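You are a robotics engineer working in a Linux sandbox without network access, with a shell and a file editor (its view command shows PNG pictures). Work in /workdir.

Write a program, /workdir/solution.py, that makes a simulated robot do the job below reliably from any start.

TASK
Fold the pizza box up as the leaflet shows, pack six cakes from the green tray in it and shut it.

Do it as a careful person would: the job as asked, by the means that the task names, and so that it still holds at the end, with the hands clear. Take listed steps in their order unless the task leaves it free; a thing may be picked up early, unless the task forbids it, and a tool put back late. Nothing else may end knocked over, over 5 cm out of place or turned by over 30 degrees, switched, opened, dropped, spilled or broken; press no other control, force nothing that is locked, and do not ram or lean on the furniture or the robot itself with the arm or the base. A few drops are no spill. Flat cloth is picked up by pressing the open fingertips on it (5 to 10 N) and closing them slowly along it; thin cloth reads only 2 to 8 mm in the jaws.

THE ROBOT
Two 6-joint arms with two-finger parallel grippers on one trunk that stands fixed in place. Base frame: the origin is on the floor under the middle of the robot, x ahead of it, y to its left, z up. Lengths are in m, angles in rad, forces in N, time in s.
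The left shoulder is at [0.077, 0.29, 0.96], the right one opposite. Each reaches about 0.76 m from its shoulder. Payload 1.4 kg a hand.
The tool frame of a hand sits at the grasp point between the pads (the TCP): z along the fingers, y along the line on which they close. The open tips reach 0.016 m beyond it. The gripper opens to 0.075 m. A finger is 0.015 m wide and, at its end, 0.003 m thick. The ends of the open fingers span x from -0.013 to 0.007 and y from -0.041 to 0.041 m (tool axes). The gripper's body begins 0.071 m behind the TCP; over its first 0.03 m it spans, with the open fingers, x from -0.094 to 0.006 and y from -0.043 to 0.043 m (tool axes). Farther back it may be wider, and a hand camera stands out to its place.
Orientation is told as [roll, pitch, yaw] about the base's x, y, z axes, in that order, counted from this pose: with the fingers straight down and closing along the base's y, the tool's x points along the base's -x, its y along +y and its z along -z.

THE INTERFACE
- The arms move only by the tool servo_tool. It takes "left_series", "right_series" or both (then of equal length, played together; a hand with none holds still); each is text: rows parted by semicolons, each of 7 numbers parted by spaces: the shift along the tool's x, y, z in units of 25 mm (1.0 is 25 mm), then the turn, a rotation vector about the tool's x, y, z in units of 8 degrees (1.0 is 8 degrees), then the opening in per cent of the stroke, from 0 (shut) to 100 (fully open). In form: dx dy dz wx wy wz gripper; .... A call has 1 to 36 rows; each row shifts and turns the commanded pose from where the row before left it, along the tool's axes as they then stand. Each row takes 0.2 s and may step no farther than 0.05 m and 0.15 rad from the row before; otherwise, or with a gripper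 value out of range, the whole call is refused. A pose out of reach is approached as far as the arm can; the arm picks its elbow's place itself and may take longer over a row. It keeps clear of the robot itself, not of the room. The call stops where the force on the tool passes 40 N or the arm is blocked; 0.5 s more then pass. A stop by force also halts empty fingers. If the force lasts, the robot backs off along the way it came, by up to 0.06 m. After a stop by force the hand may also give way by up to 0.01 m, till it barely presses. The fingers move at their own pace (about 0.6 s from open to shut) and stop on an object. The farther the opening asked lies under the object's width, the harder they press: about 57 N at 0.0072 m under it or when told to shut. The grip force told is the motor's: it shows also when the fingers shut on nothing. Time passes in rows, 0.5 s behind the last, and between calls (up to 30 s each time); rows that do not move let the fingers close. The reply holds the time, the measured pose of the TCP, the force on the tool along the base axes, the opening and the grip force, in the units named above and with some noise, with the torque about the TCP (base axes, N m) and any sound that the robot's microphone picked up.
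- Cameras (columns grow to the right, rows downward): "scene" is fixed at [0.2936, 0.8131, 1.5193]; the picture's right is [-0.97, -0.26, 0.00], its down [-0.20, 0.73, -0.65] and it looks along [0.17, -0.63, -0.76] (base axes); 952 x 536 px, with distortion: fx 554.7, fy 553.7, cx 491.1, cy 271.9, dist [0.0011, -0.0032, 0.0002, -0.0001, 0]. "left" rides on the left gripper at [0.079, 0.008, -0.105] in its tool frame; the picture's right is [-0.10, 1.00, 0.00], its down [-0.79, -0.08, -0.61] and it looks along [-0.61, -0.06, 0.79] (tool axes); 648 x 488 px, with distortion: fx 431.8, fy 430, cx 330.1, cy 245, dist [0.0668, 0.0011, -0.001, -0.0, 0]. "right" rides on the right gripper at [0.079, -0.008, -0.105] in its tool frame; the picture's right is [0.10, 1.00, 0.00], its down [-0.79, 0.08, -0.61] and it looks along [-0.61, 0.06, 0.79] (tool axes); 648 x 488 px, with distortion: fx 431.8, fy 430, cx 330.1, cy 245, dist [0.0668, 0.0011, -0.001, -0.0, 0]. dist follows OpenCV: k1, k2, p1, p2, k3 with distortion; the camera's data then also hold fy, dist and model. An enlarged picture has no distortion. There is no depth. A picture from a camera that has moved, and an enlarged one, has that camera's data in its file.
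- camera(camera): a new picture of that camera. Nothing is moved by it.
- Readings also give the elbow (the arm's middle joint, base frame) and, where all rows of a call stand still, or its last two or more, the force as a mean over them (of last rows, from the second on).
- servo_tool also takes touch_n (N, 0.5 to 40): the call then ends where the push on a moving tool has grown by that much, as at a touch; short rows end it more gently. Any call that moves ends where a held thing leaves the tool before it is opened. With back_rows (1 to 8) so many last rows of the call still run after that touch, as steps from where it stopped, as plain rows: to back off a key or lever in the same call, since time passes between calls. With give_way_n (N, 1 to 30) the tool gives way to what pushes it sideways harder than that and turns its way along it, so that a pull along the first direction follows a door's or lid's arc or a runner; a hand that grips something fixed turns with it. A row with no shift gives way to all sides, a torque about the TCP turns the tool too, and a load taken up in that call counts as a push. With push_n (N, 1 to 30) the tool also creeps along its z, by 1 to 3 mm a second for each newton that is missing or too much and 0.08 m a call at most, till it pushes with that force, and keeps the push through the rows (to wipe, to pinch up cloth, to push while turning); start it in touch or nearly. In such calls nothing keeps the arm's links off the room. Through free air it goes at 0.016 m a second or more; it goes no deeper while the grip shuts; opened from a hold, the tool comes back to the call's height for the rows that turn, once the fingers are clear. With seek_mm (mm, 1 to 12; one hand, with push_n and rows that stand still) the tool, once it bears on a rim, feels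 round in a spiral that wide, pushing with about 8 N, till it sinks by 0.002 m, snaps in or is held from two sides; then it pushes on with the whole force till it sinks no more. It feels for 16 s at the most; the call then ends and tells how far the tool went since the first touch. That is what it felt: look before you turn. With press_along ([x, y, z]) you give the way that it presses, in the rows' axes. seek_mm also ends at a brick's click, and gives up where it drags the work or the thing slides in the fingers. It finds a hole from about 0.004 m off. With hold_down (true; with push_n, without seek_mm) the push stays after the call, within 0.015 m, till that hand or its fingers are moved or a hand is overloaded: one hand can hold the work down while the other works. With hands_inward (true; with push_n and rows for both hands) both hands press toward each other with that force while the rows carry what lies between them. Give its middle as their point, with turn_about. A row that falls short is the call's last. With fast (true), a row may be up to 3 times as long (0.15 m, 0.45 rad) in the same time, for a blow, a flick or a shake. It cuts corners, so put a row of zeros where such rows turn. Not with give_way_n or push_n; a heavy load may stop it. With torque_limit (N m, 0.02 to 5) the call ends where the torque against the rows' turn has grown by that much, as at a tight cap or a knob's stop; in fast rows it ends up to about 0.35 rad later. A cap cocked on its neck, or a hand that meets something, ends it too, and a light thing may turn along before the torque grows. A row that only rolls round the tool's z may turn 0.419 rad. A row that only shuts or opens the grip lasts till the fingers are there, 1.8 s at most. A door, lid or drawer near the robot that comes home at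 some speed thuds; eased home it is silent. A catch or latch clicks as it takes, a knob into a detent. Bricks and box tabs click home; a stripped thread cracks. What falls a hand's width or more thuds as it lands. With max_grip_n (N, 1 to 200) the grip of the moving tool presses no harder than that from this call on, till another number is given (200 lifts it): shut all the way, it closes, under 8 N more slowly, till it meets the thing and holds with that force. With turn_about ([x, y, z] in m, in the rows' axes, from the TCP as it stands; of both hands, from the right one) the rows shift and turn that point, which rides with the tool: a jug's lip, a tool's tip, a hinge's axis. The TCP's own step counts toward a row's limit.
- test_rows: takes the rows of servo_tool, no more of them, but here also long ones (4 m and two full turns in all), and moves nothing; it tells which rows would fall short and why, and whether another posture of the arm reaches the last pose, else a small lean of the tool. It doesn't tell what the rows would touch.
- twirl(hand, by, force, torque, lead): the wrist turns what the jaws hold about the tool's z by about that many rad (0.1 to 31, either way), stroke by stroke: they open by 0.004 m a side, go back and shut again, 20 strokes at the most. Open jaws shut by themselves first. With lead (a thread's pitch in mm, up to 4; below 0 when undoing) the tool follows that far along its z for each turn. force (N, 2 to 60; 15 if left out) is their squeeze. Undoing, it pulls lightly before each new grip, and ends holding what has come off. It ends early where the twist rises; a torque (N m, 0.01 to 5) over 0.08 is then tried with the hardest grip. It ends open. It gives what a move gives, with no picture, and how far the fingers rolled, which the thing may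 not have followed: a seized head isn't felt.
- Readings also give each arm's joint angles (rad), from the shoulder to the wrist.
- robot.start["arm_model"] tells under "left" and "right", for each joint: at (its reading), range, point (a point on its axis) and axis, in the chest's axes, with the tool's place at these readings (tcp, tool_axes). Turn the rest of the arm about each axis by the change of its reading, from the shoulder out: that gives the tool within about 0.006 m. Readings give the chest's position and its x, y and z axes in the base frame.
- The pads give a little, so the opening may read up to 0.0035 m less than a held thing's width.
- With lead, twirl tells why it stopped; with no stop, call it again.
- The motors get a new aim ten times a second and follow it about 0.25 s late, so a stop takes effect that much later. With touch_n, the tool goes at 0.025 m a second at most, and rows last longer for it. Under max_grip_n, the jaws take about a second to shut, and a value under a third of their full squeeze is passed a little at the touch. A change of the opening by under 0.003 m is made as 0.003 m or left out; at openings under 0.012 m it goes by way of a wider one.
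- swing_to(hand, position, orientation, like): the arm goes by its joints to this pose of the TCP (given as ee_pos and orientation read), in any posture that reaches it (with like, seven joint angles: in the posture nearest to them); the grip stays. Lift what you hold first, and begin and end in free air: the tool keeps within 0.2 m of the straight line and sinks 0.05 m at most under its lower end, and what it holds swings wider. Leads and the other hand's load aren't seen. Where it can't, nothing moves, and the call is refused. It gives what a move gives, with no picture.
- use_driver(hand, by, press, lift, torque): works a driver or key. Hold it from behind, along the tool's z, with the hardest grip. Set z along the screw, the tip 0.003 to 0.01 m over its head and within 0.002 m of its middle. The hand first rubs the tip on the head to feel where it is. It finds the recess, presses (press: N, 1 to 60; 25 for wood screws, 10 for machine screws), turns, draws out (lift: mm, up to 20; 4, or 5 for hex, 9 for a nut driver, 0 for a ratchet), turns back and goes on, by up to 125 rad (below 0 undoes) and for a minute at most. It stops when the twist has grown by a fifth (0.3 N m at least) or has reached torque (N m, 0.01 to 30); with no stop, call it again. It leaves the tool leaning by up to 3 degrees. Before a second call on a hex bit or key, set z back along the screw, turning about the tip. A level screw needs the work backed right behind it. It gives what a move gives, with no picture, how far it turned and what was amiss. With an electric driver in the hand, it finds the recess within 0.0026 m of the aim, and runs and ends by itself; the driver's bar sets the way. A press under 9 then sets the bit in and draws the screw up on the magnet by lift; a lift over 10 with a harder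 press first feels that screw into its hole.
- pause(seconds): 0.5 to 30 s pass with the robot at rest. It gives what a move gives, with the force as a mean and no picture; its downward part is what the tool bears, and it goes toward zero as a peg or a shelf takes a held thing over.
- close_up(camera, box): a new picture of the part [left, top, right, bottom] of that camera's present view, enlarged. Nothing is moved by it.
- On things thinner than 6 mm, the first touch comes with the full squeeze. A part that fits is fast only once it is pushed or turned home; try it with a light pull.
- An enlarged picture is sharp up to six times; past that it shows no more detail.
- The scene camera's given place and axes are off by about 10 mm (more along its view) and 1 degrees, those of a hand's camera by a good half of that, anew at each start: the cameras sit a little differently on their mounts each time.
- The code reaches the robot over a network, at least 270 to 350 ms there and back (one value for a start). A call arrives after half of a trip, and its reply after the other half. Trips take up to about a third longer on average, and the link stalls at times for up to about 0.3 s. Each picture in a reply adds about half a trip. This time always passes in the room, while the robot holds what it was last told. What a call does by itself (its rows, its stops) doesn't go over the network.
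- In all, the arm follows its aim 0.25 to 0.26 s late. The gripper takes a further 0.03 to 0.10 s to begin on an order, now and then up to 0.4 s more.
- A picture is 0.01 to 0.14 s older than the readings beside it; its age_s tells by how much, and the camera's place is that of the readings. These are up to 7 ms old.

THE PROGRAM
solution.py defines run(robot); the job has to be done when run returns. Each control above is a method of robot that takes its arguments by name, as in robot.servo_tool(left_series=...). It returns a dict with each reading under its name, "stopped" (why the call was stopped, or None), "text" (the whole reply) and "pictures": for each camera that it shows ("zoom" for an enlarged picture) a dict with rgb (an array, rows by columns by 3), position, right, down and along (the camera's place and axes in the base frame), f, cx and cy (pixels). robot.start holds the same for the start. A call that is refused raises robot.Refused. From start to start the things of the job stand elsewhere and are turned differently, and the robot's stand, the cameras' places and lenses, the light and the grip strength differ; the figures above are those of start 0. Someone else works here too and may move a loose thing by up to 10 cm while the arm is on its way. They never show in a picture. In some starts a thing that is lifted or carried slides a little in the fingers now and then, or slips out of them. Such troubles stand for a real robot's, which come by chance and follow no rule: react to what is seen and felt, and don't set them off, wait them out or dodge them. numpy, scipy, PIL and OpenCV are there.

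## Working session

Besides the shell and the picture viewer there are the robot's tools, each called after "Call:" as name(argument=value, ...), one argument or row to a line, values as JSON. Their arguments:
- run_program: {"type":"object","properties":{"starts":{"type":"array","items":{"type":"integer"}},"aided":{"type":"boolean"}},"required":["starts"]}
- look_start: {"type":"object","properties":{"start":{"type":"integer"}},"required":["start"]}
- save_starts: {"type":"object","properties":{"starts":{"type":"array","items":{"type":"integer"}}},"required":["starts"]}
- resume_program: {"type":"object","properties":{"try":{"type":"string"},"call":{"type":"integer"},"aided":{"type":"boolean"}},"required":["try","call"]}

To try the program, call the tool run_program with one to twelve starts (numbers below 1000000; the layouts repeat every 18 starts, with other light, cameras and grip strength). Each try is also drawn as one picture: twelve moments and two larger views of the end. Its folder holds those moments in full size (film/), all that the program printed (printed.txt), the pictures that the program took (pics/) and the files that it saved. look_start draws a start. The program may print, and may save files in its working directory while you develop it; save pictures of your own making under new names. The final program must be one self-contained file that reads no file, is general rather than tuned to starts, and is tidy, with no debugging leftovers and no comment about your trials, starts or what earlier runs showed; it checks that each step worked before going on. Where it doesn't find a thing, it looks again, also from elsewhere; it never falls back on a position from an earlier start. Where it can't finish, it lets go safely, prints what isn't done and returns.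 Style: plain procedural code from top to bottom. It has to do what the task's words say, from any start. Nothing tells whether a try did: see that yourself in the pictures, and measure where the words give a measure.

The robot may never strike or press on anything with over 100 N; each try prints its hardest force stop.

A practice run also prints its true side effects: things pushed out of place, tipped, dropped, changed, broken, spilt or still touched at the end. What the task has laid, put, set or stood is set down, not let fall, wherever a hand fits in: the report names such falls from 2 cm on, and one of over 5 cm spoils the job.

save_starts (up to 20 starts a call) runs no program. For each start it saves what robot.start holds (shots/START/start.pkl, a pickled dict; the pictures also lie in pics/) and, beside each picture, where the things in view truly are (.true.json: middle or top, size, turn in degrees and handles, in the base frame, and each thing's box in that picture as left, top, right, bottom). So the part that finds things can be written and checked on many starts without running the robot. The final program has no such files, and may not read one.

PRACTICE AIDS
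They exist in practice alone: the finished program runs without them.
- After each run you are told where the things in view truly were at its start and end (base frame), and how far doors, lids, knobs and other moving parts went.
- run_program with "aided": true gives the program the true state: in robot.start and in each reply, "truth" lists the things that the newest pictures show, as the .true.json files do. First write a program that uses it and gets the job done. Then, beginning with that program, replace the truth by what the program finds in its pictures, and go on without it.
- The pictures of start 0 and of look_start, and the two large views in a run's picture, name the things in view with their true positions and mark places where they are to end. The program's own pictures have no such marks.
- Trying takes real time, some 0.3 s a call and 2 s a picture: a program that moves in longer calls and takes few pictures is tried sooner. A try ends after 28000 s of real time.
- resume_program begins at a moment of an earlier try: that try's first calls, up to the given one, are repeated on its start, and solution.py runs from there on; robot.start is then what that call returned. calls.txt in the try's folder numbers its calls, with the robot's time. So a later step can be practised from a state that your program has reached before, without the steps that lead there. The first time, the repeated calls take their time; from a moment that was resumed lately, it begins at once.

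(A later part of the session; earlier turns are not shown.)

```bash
    go(hand, holding_cake(hand, cake, first, lean, 0, 0.075), holding_cake(hand, slot, second, lean, 0, 0.075), carrying=True)
    settle(hand, holding_cake(hand, slot, second, lean, 0, 0.034), step=0.015, carrying=True)
    go(hand, holding_cake(hand, slot, second, lean), holding_cake(hand, slot, second, lean, 0, 0, 1), step=0.008, wait=1, carrying=True)
    show('set', [hand])  #D
    go(hand, holding_cake(hand, slot, second, lean, 0.054), wait=2)
    go(hand, holding_cake(hand, slot, second, lean, 0.054, 0.04), hovering(hand, holding_cake(hand, slot, second, lean, 0.054, 0.04), 0.07), step=0.02, wait=1, max_grip_n=200)
    note_cakes(snap(hand))


''')
rep("max(wall_planes(), key=lambda option: option[0])[1]","best(wall_planes())[1]")
rep("        picture('right'); info('sq %s' % np.round(fingertip('left', back) * 1000), 'right', front)","        info('sq %s' % np.round(fingertip('left', back) * 1000), 'right', front)  #D")
rep("    settle('right', poking(0.012, 0.03))\n","    look('right')\n    back = supposing_moved(back)\n    settle('right', poking(0.012, 0.03))\n") if 0 else None
rep("settle('right', tucking(0.021, 0.097)); picture('right'); show('over', HANDS)","settle('right', tucking(0.021, 0.097))\n    peep('over', 'right')  #D")
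rep("settle('right', poking(-0.04, 0.09)); picture('right'); show('above', HANDS)","settle('right', poking(-0.04, 0.09))\n    peep('above', 'right')  #D")
rep("go('right', poking(-0.04, 0.053, 0, 2), step=0.006, wait=1); picture('right'); show('home', HANDS)","go('right', poking(-0.04, 0.055, 0, 1.5), step=0.006, wait=1)\n        peep('home', 'right')  #D")
rep("[1] - 0.053) < 0.003","[1] - 0.055) < 0.003")
rep("step=0.015); picture('right'); show('off')","step=0.015)\n    believe('back wall', 88)\n    believe('lid', 90)\n    believe('lid flap', 90)")
rep("z = 0.045 * np.cos(w) + 0.002 * np.sin(w) + behind, HALF_CARD + 0.045 * np.sin(w)","z = 0.043 * np.cos(w) + 0.002 * np.sin(w) + behind, HALF_CARD + 0.043 * np.sin(w)")
import re
s=re.sub(r"X\[([^\]]+)\]\[0\]",r"angle_of(\1)",s)
out=[]
for line in s.split('\n'):
    if not line.endswith('#D'):
        m=re.search(r"; ((?:picture\('right'\); )?(?:info|show)\(.*)$",line)
        if m:
            ind=re.match(r' *',line)[0]
            if len(ind)%4: ind=ind[:len(ind)//4*4]
            out+= [line[:m.start()], ind+m[1]+'  #D']; continue
        m=re.match(r"( *)(info\('dwell'.*?\)); (go.*)",line)
        if m: out+=[m[1]+m[2]+'  #D',m[1]+m[3]]; continue
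    out.append(line)
open(p,'w').write('\n'.join(out))
EOF
cat > dev/main.py <<'EOF'


def back_off():
    """After a mishap, the hands open a little, draw back and rise."""
    for hand in HANDS:
        resync(hand, min(S['reply'][hand + '_grip_width'] + 0.014, OPEN))
    for move in (lambda hand: S['aim', hand], lambda hand: hovering(hand, S['aim', hand], 0.05), lifted):
        try:
            play({hand: through(hand, [move(hand)], 0.02) + [move(hand)] * 3 for hand in HANDS}, max_grip_n=200)
        except Trouble:
            pass


def achieve(what, done, step, verify, tries=4):
    """Does a step and looks at the result, till it is done."""
    for tried in range(tries):
        if done():
            return
        S['tries'] = tried
        stage(what, tried)  #D
        try:
            step()
        except Trouble as trouble:
            note('TROUBLE', trouble)  #D
            back_off()
        verify()
    if not done():
        raise Trouble(what)


def fold(name, least, step, *along):
    achieve('folding the ' + name, lambda: angle_of(name) >= least, step, lambda: inspect(name, *along))


def bring(move, *wishes):
    """Moves the box till it stands about as well as it can."""
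    for _ in range(3):
        place, cost, present = best_place(*wishes)
        if present < cost + 0.025:
            return
        stage('bring %s %.3f -> %.3f' % (np.round(place * [1000, 1000, 57.3]), present, cost), 0)  #D
        try:
            move(place)
        except Trouble as trouble:
            note('TROUBLE', trouble)  #D
            back_off()
        inspect()


def count_cakes():
    if len(S['cakes']) != 6:
        inspect()
        S['cakes'] = []
        note_cakes(overview('right', on_box(0, 0), 0, 0.36))
        find_cakes()


def close_up_box():
    for where in ('near', 'far'):
        fold(where + ' wing', 84, lambda: fold_wing(where), 'lid')
    fold('lid flap', 42, fold_lid_flap, 'back wall', 'lid')
    bring(carry, [0.42, 0.115, 0])


def job():
    yield 'find the box and the cakes'
    get_bearings()
    find_cakes()
    S['tray'] = np.array(S['cakes'])
    yield 'fold up the sides'
    bring(drag, [0.395, 0.22, 0.26], (-0.15, -0.03), 2.6)
    for where in ('near', 'far'):
        fold(where + ' side', 6, lambda: break_side(where))
    for where in ('near', 'far'):
        fold(where + ' side', 76, lambda: fold_side(where))
    yield 'fold in the front ears'
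    bring(drag, [0.395, 0.22, 0.26], (-0.02, 0.06), 2.6)
    for where in ('near', 'far'):
        fold(where + ' front ear', 68, lambda: fold_front_ear(where), where + ' side')
    yield 'raise the front wall and roll it over'
    fold('front wall', 5, lambda: tip_base('front wall'))
    fold('front wall', 30, raise_front)
    achieve('rolling over the front wall', lambda: angle_of('front wall') > 82 and S['clicks'] >= 2, roll_front, lambda: inspect('front wall'))
    yield 'fold in the back ears'
    for where in ('near', 'far'):
        fold(where + ' back ear', 72, lambda: fold_back_ear(where))
    yield 'raise the back wall and the lid'
    bring(carry, [0.42, 0.115, 0])
    achieve('raising the lid', lambda: angle_of('back wall') > 15 and angle_of('lid') > 30, raise_lid, lambda: inspect('back wall', 'lid'))
    yield 'fold in the wings and the lid flap'
    close_up_box()
    yield 'pack the cakes'
    achieve('packing the cakes', lambda: not free_slots(), pack_cake, count_cakes, 12)
    yield 'shut the lid'
    inspect('back wall', 'lid')
    achieve('shutting the lid', lambda: angle_of('back wall') > 78 and angle_of('lid') > 82, shut_lid, lambda: inspect('back wall', 'lid'))
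EOF
cat > dev/dbg.py <<'EOF'


import pickle, copy, time, traceback
LOG, PICS, FLAGS, MOCK, AID = [], [], [], False, True
T0 = time.time()
np.set_printoptions(suppress=True, linewidth=250)
def note(*a):
    s = ' '.join(str(x) for x in a)
    if MOCK: return print(s)
    open('dbg.txt', 'a').write(s + '\n')
    if s.startswith(('TROUBLE', 'OVERRIDE', 'AGAIN')): FLAGS.append(s[:60])
def dump():
    if not MOCK: pickle.dump(dict(LOG=LOG, PICS=PICS, clear=S['clear'].astype(np.float16)), open('log.pkl', 'wb'))
def state():
    return copy.deepcopy(({k: v for k, v in S.items() if k not in ('robot', 'reply', 'clear')}, X))
def stage(what, tried):
    note('=== %s try %d t=%.0f call %d real %.0f cpu %.0f' % (what, tried, S['reply']['time'], S.get('calls', 0), time.time() - T0, time.process_time()))
    if tried and 'cakes' not in what: note('AGAIN', what)
    LOG.append(({k: v for k, v in S['reply'].items() if k != 'pictures'} | {'stage': what, 'call': S.get('calls', 0)}, *state())); dump()
    if S['reply']['time'] > S.get('limit', 2600): raise SystemError('too long')
def log():
    r = S['reply']
    extra = [l for l in r['text'].split('\n') if not l.startswith(('time', 'left_', 'right_', 'chest', 'left joints', 'right joints', 'stops so far', 'hardest press')) or 'stopped' in l]
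    if ''.join(extra): note('  >>', ' '.join(extra)[:260])
    LOG.append(({k: v for k, v in r.items() if k not in ('pictures', 'truth')}, None, None))
def logpic(name, r):
    if 'truth' in r: S['reply'] = dict(S['reply'], truth=r['truth']); S.setdefault('T', {}).update(truth())
    PICS.append((name, {k: v for k, v in r.items() if k != 'pictures'} | {'call': S.get('calls', 0)}, *state()))
class Counted:
    def __init__(s, robot): s.robot, s.start = robot, robot.start
    def __getattr__(s, name):
        def call(**k):
            S['calls'] = S.get('calls', 0) + 1
            return getattr(s.robot, name)(**k)
        return call
def truth():
    return {t['name'].replace('pizza box ', '').replace('left', 'near').replace('right', 'far').replace('lid wing', 'wing'): t for t in S['reply'].get('truth', []) if t['name'] != 'cake'}
def true_box():
    b = S['T']['pizza box']; return np.array([*b['centre'][:2], (np.radians(b['yaw']) + 1.57) % np.pi - 1.57])
def ab(n): return ''.join(w[0] for w in n.split()).upper()
def show(tag='', hands=()):
    if MOCK: return
    T = truth(); r = S['reply']; s = '%s t=%.0f' % (tag, r['time'])
    if 'pizza box' in T:
        b = T['pizza box']; b = '%.0f,%.0f,%.0f/%s' % (*np.multiply(b['centre'][:2], 1000), b['yaw'], b['tilt'])
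        if b != S.get('shownbox'): s += ' box ' + b
        S['shownbox'] = b
    s += ' ' + ' '.join('%s=%.0f' % (ab(n), t['now']) for n, t in T.items() if 'now' in t and abs(t['now'] - S.get('shown' + n, 0)) > 1.4 and not S.update({'shown' + n: t['now']}))
    for h in hands:
        p, R = measured(h); o, B = box_frame(); a = S['aim', h]
        s += ' | %s d%s r%s F%s g%.0f' % (np.round(B.T @ (p - o) * 1000).astype(int), np.round(B.T @ (p - a[0]) * 1000).astype(int), np.round(B.T @ Rotation.from_matrix(R @ a[1].T).as_rotvec(degrees=True)).astype(int), np.round(B.T @ r[h + '_wrist_force']).astype(int), r[h + '_grip_width'] * 1000)
    note(s)
def peep(tag, hand):
    if not MOCK: picture(hand); show(tag, HANDS)
def info(tag, hand, plane, which=1):
    if MOCK: return
    F = S['reply'][hand + '_wrist_force']
    show('%s %s F%s' % (tag, np.round(fingertip(hand, plane, which) * 1000).astype(int), np.round(np.array([plane[1], UP]) @ F).astype(int)))
def bearings_info():
    if 'T' in S: S['gauge'] = (X['box'] - true_box()) * [1, 1, 0]
    note('bearings box', np.round(X['box'] * [1000, 1000, 57.3]), 'edge %.3f' % S['edge'], 'gauge', np.round(S.get('gauge', np.zeros(3)) * 1000))
def box_error(): return np.round((X['box'] - S['gauge'] - true_box()) * [1000, 1000, 57.3], 1)
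def compare(hinges, found):
    if 'gauge' not in S:
        note('  seen', np.round(X['box'] * [1000, 1000, 57.3]), ' '.join('%s %.0f' % (ab(n), angle_of(n)) for n in hinges)); return found
    e = box_error(); T = S['T']
    note('  seen', np.round(X['box'] * [1000, 1000, 57.3]), 'err', e, ' '.join('%s %.0f/%.0f' % (ab(n), angle_of(n), T[n]['now']) for n in NAMES[1:] if n in T and (n in hinges or abs(angle_of(n) - T[n]['now']) > 5)))
    if AID:
        if not found or (abs(e) > [12, 12, 4]).any(): note('OVERRIDE box', found); X['box'] = true_box() + S['gauge']
        for n in hinges:
            if n in T and abs(angle_of(n) - T[n]['now']) > 8: note('OVERRIDE', n); believe(n, T[n]['now'])
    return found or AID
def look_info(views):
    e = box_error() if 'gauge' in S else np.zeros(3)
    note('  look %.2f' % support(*views), [len(visible_rim(v)[0]) for v in views], 'err', e, *(np.round((measured(v['name'])[0] - supposing_arm(v['name'])) * 1000, 1) for v in views))
    if AID and 'gauge' in S and support(*views) < 0.42 and (abs(e) < [10, 10, 3]).all(): note('OVERRIDE look'); return True
def supposing_arm(h):
    now = X[h]; X[h] = S['calibrated', h]; p = measured(h)[0]; X[h] = now; return p
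def cakes_info(view, found):
    T = [np.array(t['centre']) + S['gauge'] for t in S['reply'].get('truth', []) if t['name'] == 'cake' and 'gauge' in S]
    note('  cakes', len(found), 'of', len(T), [tuple(int(x) for x in np.round((c - min(T, key=lambda t: np.linalg.norm(t - c)))[:2] * 1000)) for c in found if T],
         'in', [tuple(int(x) for x in np.round(box_frame()[1].T @ (c - on_box(0, 0)) * 1000))[:2] for c in found if np.linalg.norm(c - on_box(0, 0)) < 0.12])
def resume(robot, run, call):
    D = pickle.load(open('/workdir/runs/%s/log.pkl' % run, 'rb'))
    r, St, Xs = [l for l in D['LOG'] if l[0].get('call') == call][0]
    S.update(St); X.update(Xs); S['clear'] = D['clear'].astype(np.float32); S['robot'], S['reply'] = Counted(robot), robot.start
    note('resumed', r['stage'], r['time'], robot.start['time'])
WORST = {}
def check(paths):
    if not MOCK: return
    n = max(len(p) for p in paths.values()); P = {h: paths.get(h, [S['aim', h]] * n)[:36] for h in HANDS}
    where = '<'.join([f.name for f in traceback.extract_stack()[::-1] if f.name not in ('check', 'play', 'go', '<lambda>', '<module>', 'achieve', 'run', 'job', 'fold', '<listcomp>')][:2])
    def flag(kind, value, limit):
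        if value < limit: note('  !%s %.0f' % (kind, value * 1000), where)
    flag('CLOSE', min(apart(claimed('left', a), claimed('right', b)) for a, b in zip(P['left'], P['right'])), 0.028)
    flag('NEAR', min(apart(spheres('left', a), spheres('right', b)) for a, b in zip(P['left'], P['right'])), 0.02)
    for h in paths:
        B = [spheres(h, a) for a in P[h]]
        flag('REACH ' + h, min(readings(h, a)[1] for a in P[h]), 0.01)
        flag('LOW ' + h, min((C[14:, 2] - C[14:, 3]).min() for C in B) - TABLE, 0.02)
        flag('ROOM ' + h, min(off_room(C) for C in B), 0.008)
        if 'travel' in where or 'park' in where: flag('CARD ' + h, min(off_card(C) for C in B), 0.005)
        if len(S['cakes']) and 'cake' not in where: flag('CAKE ' + h, min(apart(C, np.array([(*c[:2], c[2] + 0.012, 0.026) for c in S['cakes']])) for C in B), 0.005)
def plan_info(hand, how, aim, poses):
    h = other(hand); busy = np.vstack([claimed(hand, p) for p in poses])
    hw = [x if isinstance(x, str) else round(float(x), 3) for x in how if not isinstance(x, (dict, tuple, np.ndarray))]
    note('plan', hand, hw, 'm%.2f' % margin(hand, *poses), '| hold', np.round(box_frame()[1].T @ (aim[0] - on_box(0, 0)) * 1000).astype(int)[:2], 'lean%.0f' % np.degrees(np.arccos(-aim[1][2, 2])), 'm%.2f' % margin(h, aim), 'apart%.0f' % (apart(claimed(h, aim), busy) * 1000), 'card%.0f' % (off_card(spheres(h, aim)[2:]) * 1000), 'F%.0f' % aim[3][2])
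def mock_bearings():
    S['edge'] = S['mock edge']
def mock_cakes(view):
    S['cakes'] = list(S['mock cakes'])
EOF
cat > dev/full.py <<'EOF'


def run(robot):
    begin(Counted(robot))
    try:
        for task in job():
            pass
        task = 'DONE'
    except (Trouble, SystemError) as trouble:
        note('TROUBLE final', trouble)
        back_off()
    finally:
        dump()
    park('right'); park('left')
    print(task, FLAGS[:8], len(FLAGS))
EOF
sed -i 's#dev/two.py dev/$1#dev/two.py dev/main.py dev/$1#' dev/mk.sh
cat > dev/mock.py <<'EOF'
"""dry run with perfect arms and no vision: python3 dev/mock.py 'starts' -> /tmp/mock/START.txt, prints the flags"""
import sys,pickle,os,io,contextlib,numpy as np,cv2,re
from scipy.spatial.transform import Rotation as Ro
from multiprocessing import Pool
EDGE=[.23,.35,.19,.24,.28,.29,.25,.19,.165,.23,.24,.18,.22,.19,.18,.28,.24,.19]
SRC=open('/workdir/solution.py').read()
class Robot:
    class Refused(Exception): pass
    def __init__(s,k,G):
        s.G=G; s.start=pickle.load(open(f'/workdir/shots/{k}/start.pkl','rb')); s.start.pop('truth',None); s.r={k:v for k,v in s.start.items() if k!='pictures'}; s.r.update(text='',stopped=None); s.t=0; s.n=0; s.pics=0
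    def servo_tool(s,**k):
        s.n+=1; G=s.G
        for h in G['HANDS']:
            if h+'_series' in k:
                tip,R=G['read_pose'](s.r,h); p=tip-R@G['TIP']; rows=k[h+'_series'].split(';'); assert len(rows)<=36
                for row in rows:
                    x=np.array(row.split(),float); assert np.isfinite(x).all(); p=p+R@x[:3]*.025; R=R@G['turned'](np.radians(x[3:6]*8))
                s.r=dict(s.r,**{h+'_ee_pos':list(p),h+'_orientation':list(Ro.from_matrix(R@G['DOWN'].T).as_euler('xyz')),h+'_grip_width':x[6]*.00075})
        s.t+=len(rows)*.2+.9; s.r['time']=s.t; return dict(s.r,pictures={})
    def camera(s,camera): s.pics+=1; s.t+=.6; return dict(text='',stopped=None,pictures={camera:s.start['pictures'][camera]})
    def pause(s,seconds): s.t+=seconds; return dict(s.r,pictures={})
def world(k):
    import json,glob
    G={'__name__':'sol'}; exec(compile(SRC,'solution.py','exec'),G); G['MOCK']=True; S=G['S']
    real=G['measured']; G['measured']=lambda h: S['aim',h][:2] if ('aim',h) in S else real(h)
    S['mock edge']=EDGE[k]; C=[]
    for f in glob.glob(f'/workdir/shots/{k}/pics/*.true.json'):
        for t in (lambda j:j if isinstance(j,list) else j['things'])(json.load(open(f))):
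            if t['name']=='green tray': tray=t
    a=np.radians(tray['yaw']); S['mock cakes']=[np.array([*tray['centre'][:2],.744])+G['turned']([0,0,a])@[u,v,0] for u in (-.0395,.0395) for v in (-.079,0,.079)]
    G['snap']=lambda n:G['picture'](n); G['cakes_in']=lambda v:[]
    return G,Robot(k,G)
def one(k):
    G,r=world(k); out=io.StringIO()
    with contextlib.redirect_stdout(out):
        try: G['run'](r)
        except Exception: import traceback; print('  !CRASH',traceback.format_exc()[-600:].replace('\n',' / '))
    os.makedirs('/tmp/mock',exist_ok=True); t=out.getvalue(); open(f'/tmp/mock/{k}.txt','w').write(t)
    res=[]; st=''; W={}
    for l in t.split('\n'):
        if l.startswith('==='): st=re.sub(r' try.*|folding the |=== ','',l)[:22]
        m=re.match(r'  !(\D+) (-?\d+) (.*)',l)
        if m and 'CRASH' not in l: key=st,m[1],m[3].split('<')[0]; W[key]=min(W.get(key,999),int(m[2]))
        elif l.startswith(('TROUBLE','  !','TIGHT')): W[st,l[:700],'']=''
    return '%d t=%.0f calls %d pics %d: '%(k,r.t,r.n,r.pics)+'; '.join('%s: %s %s %s'%(a,b,v,c) for (a,b,c),v in W.items())
if __name__=='__main__':
    with Pool(2) as P:
        for s in P.imap(one,eval('['+sys.argv[1]+']')): print(s,flush=True)
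EOF
sh dev/mk.sh full.py; export OMP_NUM_THREADS=1; time python3 dev/mock.py 3,15
```

```text
3 t=433 calls 138 pics 30: near side: TROUBLE final folding the near side  multiprocessing.pool.RemoteTraceback: 
"""
Traceback (most recent call last):
  File "/workdir/dev/mock.py", line 34, in one
    G,r=world(k); out=io.StringIO()
        ~~~~~^^^
  File "/workdir/dev/mock.py", line 30, in world
    a=np.radians(tray['yaw']); S['mock cakes']=[np.array([*tray['centre'][:2],.744])+G['turned']([0,0,a])@[u,v,0] for u in (-.0395,.0395) for v in (-.079,0,.079)]
                 ^^^^
UnboundLocalError: cannot access local variable 'tray' where it is not associated with a value
"""

The above exception was the direct cause of the following exception:

Traceback (most recent call last):
  File "/workdir/dev/mock.py", line 48, in <module>
    for s in P.imap(one,eval('['+sys.argv[1]+']')): print(s,flush=True)
             ~~~~~~^^^^^^^^^^^^^^^^^^^^^^^^^^^^^^^
UnboundLocalError: cannot access local variable 'tray' where it is not associated with a value

real	0m22.705s
user	0m22.711s
sys	0m0.418s
```

```bash
cd /workdir; ls; wc -l dev/*.py; cat dev/mk.sh; cat dev/kin.py dev/card.py
```

```text
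__pycache__
dev
pics
runs
shots
solution.py
start0
   206 dev/act.py
    97 dev/card.py
   111 dev/dbg.py
     5 dev/e16.py
     6 dev/e17.py
    14 dev/e18.py
     7 dev/e19.py
     6 dev/e20.py
    27 dev/e21.py
     5 dev/e22.py
    11 dev/e23.py
     8 dev/e24.py
     6 dev/e25.py
     6 dev/e26.py
     7 dev/e27.py
     7 dev/e28.py
    15 dev/e29.py
     8 dev/e30.py
    23 dev/e31.py
    10 dev/e32.py
     8 dev/e33.py
     6 dev/e34.py
    16 dev/e35.py
    18 dev/flapgeo.py
    15 dev/full.py
    17 dev/geo.py
    65 dev/kin.py
    13 dev/lay.py
     6 dev/lg.py
    96 dev/main.py
    48 dev/mock.py
   145 dev/mot.py
    33 dev/old_pinch.py
    25 dev/old_wall.py
    31 dev/ov.py
    12 dev/plan.py
    28 dev/scan.py
   270 dev/see.py
    70 dev/see2.py
    14 dev/sheet.py
   705 dev/two.py
   538 dev/two_v1.py
    19 dev/util.py
  2783 total
#!/bin/bash
cd /workdir; cat dev/kin.py dev/card.py dev/see.py dev/see2.py dev/mot.py dev/act.py dev/dbg.py dev/two.py dev/main.py dev/$1 > solution.py; python3 -m py_compile solution.py
import itertools
import re
import numpy as np
import cv2
from scipy.optimize import least_squares
from scipy.spatial.distance import cdist
from scipy.spatial.transform import Rotation

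HANDS = ('left', 'right')
SHOULDER = {'left': np.array([0.06, 0.3, 0.96]), 'right': np.array([0.06, -0.3, 0.96])}
UP = np.array([0.0, 0.0, 1.0])
DOWN = np.diag([-1.0, 1.0, -1.0])
TIP = np.array([0.0, 0.0, 0.016])
WRIST = np.array([-0.0441, 0.0, -0.1825])
STIFFNESS = np.array([80.0, 80.0, 80.0, 10.0, 10.0, 10.0])


def turned(vector):
    return cv2.Rodrigues(np.asarray(vector, float))[0]


def rot(axis, degrees):
    return turned(unit(axis) * np.radians(degrees))


def cross(a, b):
    return np.array([a[1] * b[2] - a[2] * b[1], a[2] * b[0] - a[0] * b[2], a[0] * b[1] - a[1] * b[0]])


def unit(v):
    return np.asarray(v, float) / np.linalg.norm(v)


def joints(hand, tip, R):
    """Joint angles for a fingertip pose, and the least margin to a limit (negative: out of reach)."""
    w = tip + R @ WRIST - SHOULDER[hand]
    turn = np.arctan2(w[1], w[0])
    out = np.array([np.cos(turn), np.sin(turn), 0.0])
    pitch = np.arctan2(R[:, 2] @ out, R[2, 2]) % (2 * np.pi)
    swing = np.arcsin(np.clip(R[:, 2] @ cross(UP, out), -1, 1))
    axis = np.sin(pitch) * UP - np.cos(pitch) * out
    roll = np.arctan2(axis @ R[:, 1], -axis @ R[:, 0])
    r, h = w @ out - 0.02 - 0.074 * np.sin(pitch), w[2] - 0.074 * np.cos(pitch)
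    span = np.hypot(r, h)
    bend = np.arccos(np.clip((span ** 2 - 0.264 ** 2 - 0.2522 ** 2) / (2 * 0.264 * 0.2522), -1, 1))
    lift = np.arctan2(r, h) - np.arctan2(0.2522 * np.sin(bend), 0.264 + 0.2522 * np.cos(bend))
    elbow = bend + 0.2405
    wrist = pitch - lift - elbow
    margin = min(2.059 - lift, 3.054 - elbow, 1.535 - abs(wrist), 1.535 - abs(swing), 2.059 - abs(roll), (0.5162 - span) * 8)
    return np.array([turn, lift, elbow, wrist, swing, roll]), margin


def chain(hand, q):
    """Fingertip pose, joint places and joint axes for the given joint angles."""
    out = np.array([np.cos(q[0]), np.sin(q[0]), 0.0])
    side = cross(UP, out)
    points = [SHOULDER[hand], SHOULDER[hand] + 0.02 * out]
    for length, angle in [(0.264, q[1]), (0.2522, q[1] + q[2] - 0.2405), (0.074, q[1] + q[2] + q[3])]:
        along = np.sin(angle) * out + np.cos(angle) * UP
        points.append(points[-1] + length * along)
    axis = cross(along, side)
    z = np.cos(q[4]) * along + np.sin(q[4]) * side
    x = -np.cos(q[5]) * axis + np.sin(q[5]) * cross(axis, z)
    R = np.array([x, cross(z, x), z]).T
    return points[-1] - R @ WRIST, R, np.array(points + points[-1:]), np.array([UP, side, side, side, axis, z])


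TABLE = 0.74
HALF_CARD = 0.0015


def blank():
    """Panels of the flat blank as name: (parent, outline in m). An outline starts with its hinge and runs anticlockwise.
    The box frame has u across the blank, v from the front wall to the lid and z up."""
    panels = {
        'base': (None, [(-101.5, -81.5), (101.5, -81.5), (101.5, 81.5), (-101.5, 81.5)]),
        'front wall': ('base', [(101.5, -81.5), (-101.5, -81.5), (-101.5, -132.5), (101.5, -132.5)]),
        'wall top': ('front wall', [(97.3, -132.5), (-97.3, -132.5), (-97.1, -139.5), (97.1, -139.5)]),
        'inner wall': ('wall top', [(97.1, -139.5), (-97.1, -139.5), (-95.1, -188), (-73, -188), (-71.4, -191), (-39.8, -191), (-38, -188),
                                    (38, -188), (39.8, -191), (71.4, -191), (73, -188), (95.1, -188)]),
        'back wall': ('base', [(-101.5, 81.5), (101.5, 81.5), (101.5, 132.5), (-101.5, 132.5)]),
        'lid': ('back wall', [(-97.5, 132.5), (97.5, 132.5), (97.5, 285.8), (-97.5, 285.8)]),
        'lid flap': ('lid', [(-92, 285.8), (92, 285.8), (80.7, 328.8), (-80.7, 328.8)])}
    for name, parent, outline in [
            ('side', 'base', [(101.5, 78.3), (101.5, -78.3), (152.4, -78.3), (152.4, 78.3)]),
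            ('front ear', 'side', [(150.6, -78.3), (104.8, -78.3), (104.8, -136.5), (140, -136.5), (150.6, -117)]),
            ('back ear', 'side', [(104.8, 78.3), (150.6, 78.3), (150.6, 117), (140, 136.5), (104.8, 136.5)]),
            ('wing', 'lid', [(97.5, 279), (97.5, 137.8), (104.7, 139), (113, 144), (124, 156), (140.6, 186), (140.6, 262)])]:
        mirrored = [(-u, v) for u, v in outline[1::-1] + outline[:1:-1]]
        for where, points in (('far ', outline), ('near ', mirrored)):
            panels[where + name] = (where + parent if parent == 'side' else parent, points)
    return {name: (parent, np.array([(u / 1000, v / 1000, HALF_CARD) for u, v in points])) for name, (parent, points) in panels.items()}


PANELS = blank()


def inside(outline, points):
    hull = outline if len(outline) < 12 else outline[[0, 1, 2, -1]]
    edges = np.roll(hull, -1, 0) - hull
    d = points[:, None] - hull
    return (edges[:, 0] * d[..., 1] - edges[:, 1] * d[..., 0] > 0).all(1)


def rims():
    """Points along the panels' outlines, the direction into the card at each, its panel and, on a crease, the panel that hinges there."""
    slots = [np.array([(u, -0.0735, HALF_CARD), (u + 0.0365, -0.0735, HALF_CARD), (u + 0.0365, -0.0785, HALF_CARD), (u, -0.0785, HALF_CARD)])
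             for u in (-0.074, 0.0375)]
    points = []
    for k, outline in [*enumerate(OUTLINES), *((0, slot) for slot in slots)]:
        for a, b in zip(outline, np.roll(outline, -1, 0)):
            n, inward = int(np.linalg.norm(b - a) / 0.005), np.cross(UP, unit(b - a))
            for p in (a + (b - a) * (i + 0.5) / n for i in range(n)):
                hinges = [max(k, j) for j, other in enumerate(OUTLINES) if j != k and inside(other, (p - 0.001 * inward)[None])[0]]
                points.append((p, inward, k, max(hinges, default=0)))
    return [np.array(column) for column in zip(*points)]


NAMES, OUTLINES = list(PANELS), [outline for _, outline in PANELS.values()]
BOUNDS = [np.array([end(outline, 0) for outline in OUTLINES]) for end in (np.min, np.max)]
RIM, RIM_INWARD, RIM_PANEL, RIM_HINGE = rims()

# What is estimated from pictures: the box's place (x, y, turn), its hinge angles (degrees), each arm's errors
# (joint offsets, shift of its base, its camera's seat) and the wobble of one view.
X = {'box': np.zeros(3), 'left': np.zeros(15), 'right': np.zeros(15), 'wobble': np.zeros(6), **{name: np.zeros(1) for name in NAMES[1:]}}


def angle_of(name):
    return X[name][0]


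def believe(name, angle):
    X[name] = np.array([angle], float)


def box_frame():
    return np.array([*X['box'][:2], TABLE]), turned(UP * X['box'][2])


def on_box(u, v, z=0.0):
    origin, B = box_frame()
    return origin + B @ [u, v, z]


def panel_frames(angles={}):
    """Turn and shift that take each panel from the flat blank to where it is, or would be with these hinge angles."""
    frames = {'base': box_frame()[::-1]}
    for name in NAMES[1:]:
        parent, outline = PANELS[name]
        A, a = frames[parent]
        R = rot(outline[1] - outline[0], angles.get(name, angle_of(name)))
        frames[name] = A @ R, a + A @ (outline[0] - R @ outline[0])
    return [np.array(column) for column in zip(*frames.values())]


def lineage(name):
    return [name] + lineage(PANELS[name][0]) if name else []


def placed(points, panels, frames=None):
    turns, shifts = frames or panel_frames()
    return np.einsum('nij,nj->ni', turns[panels], points) + shifts[panels]
```

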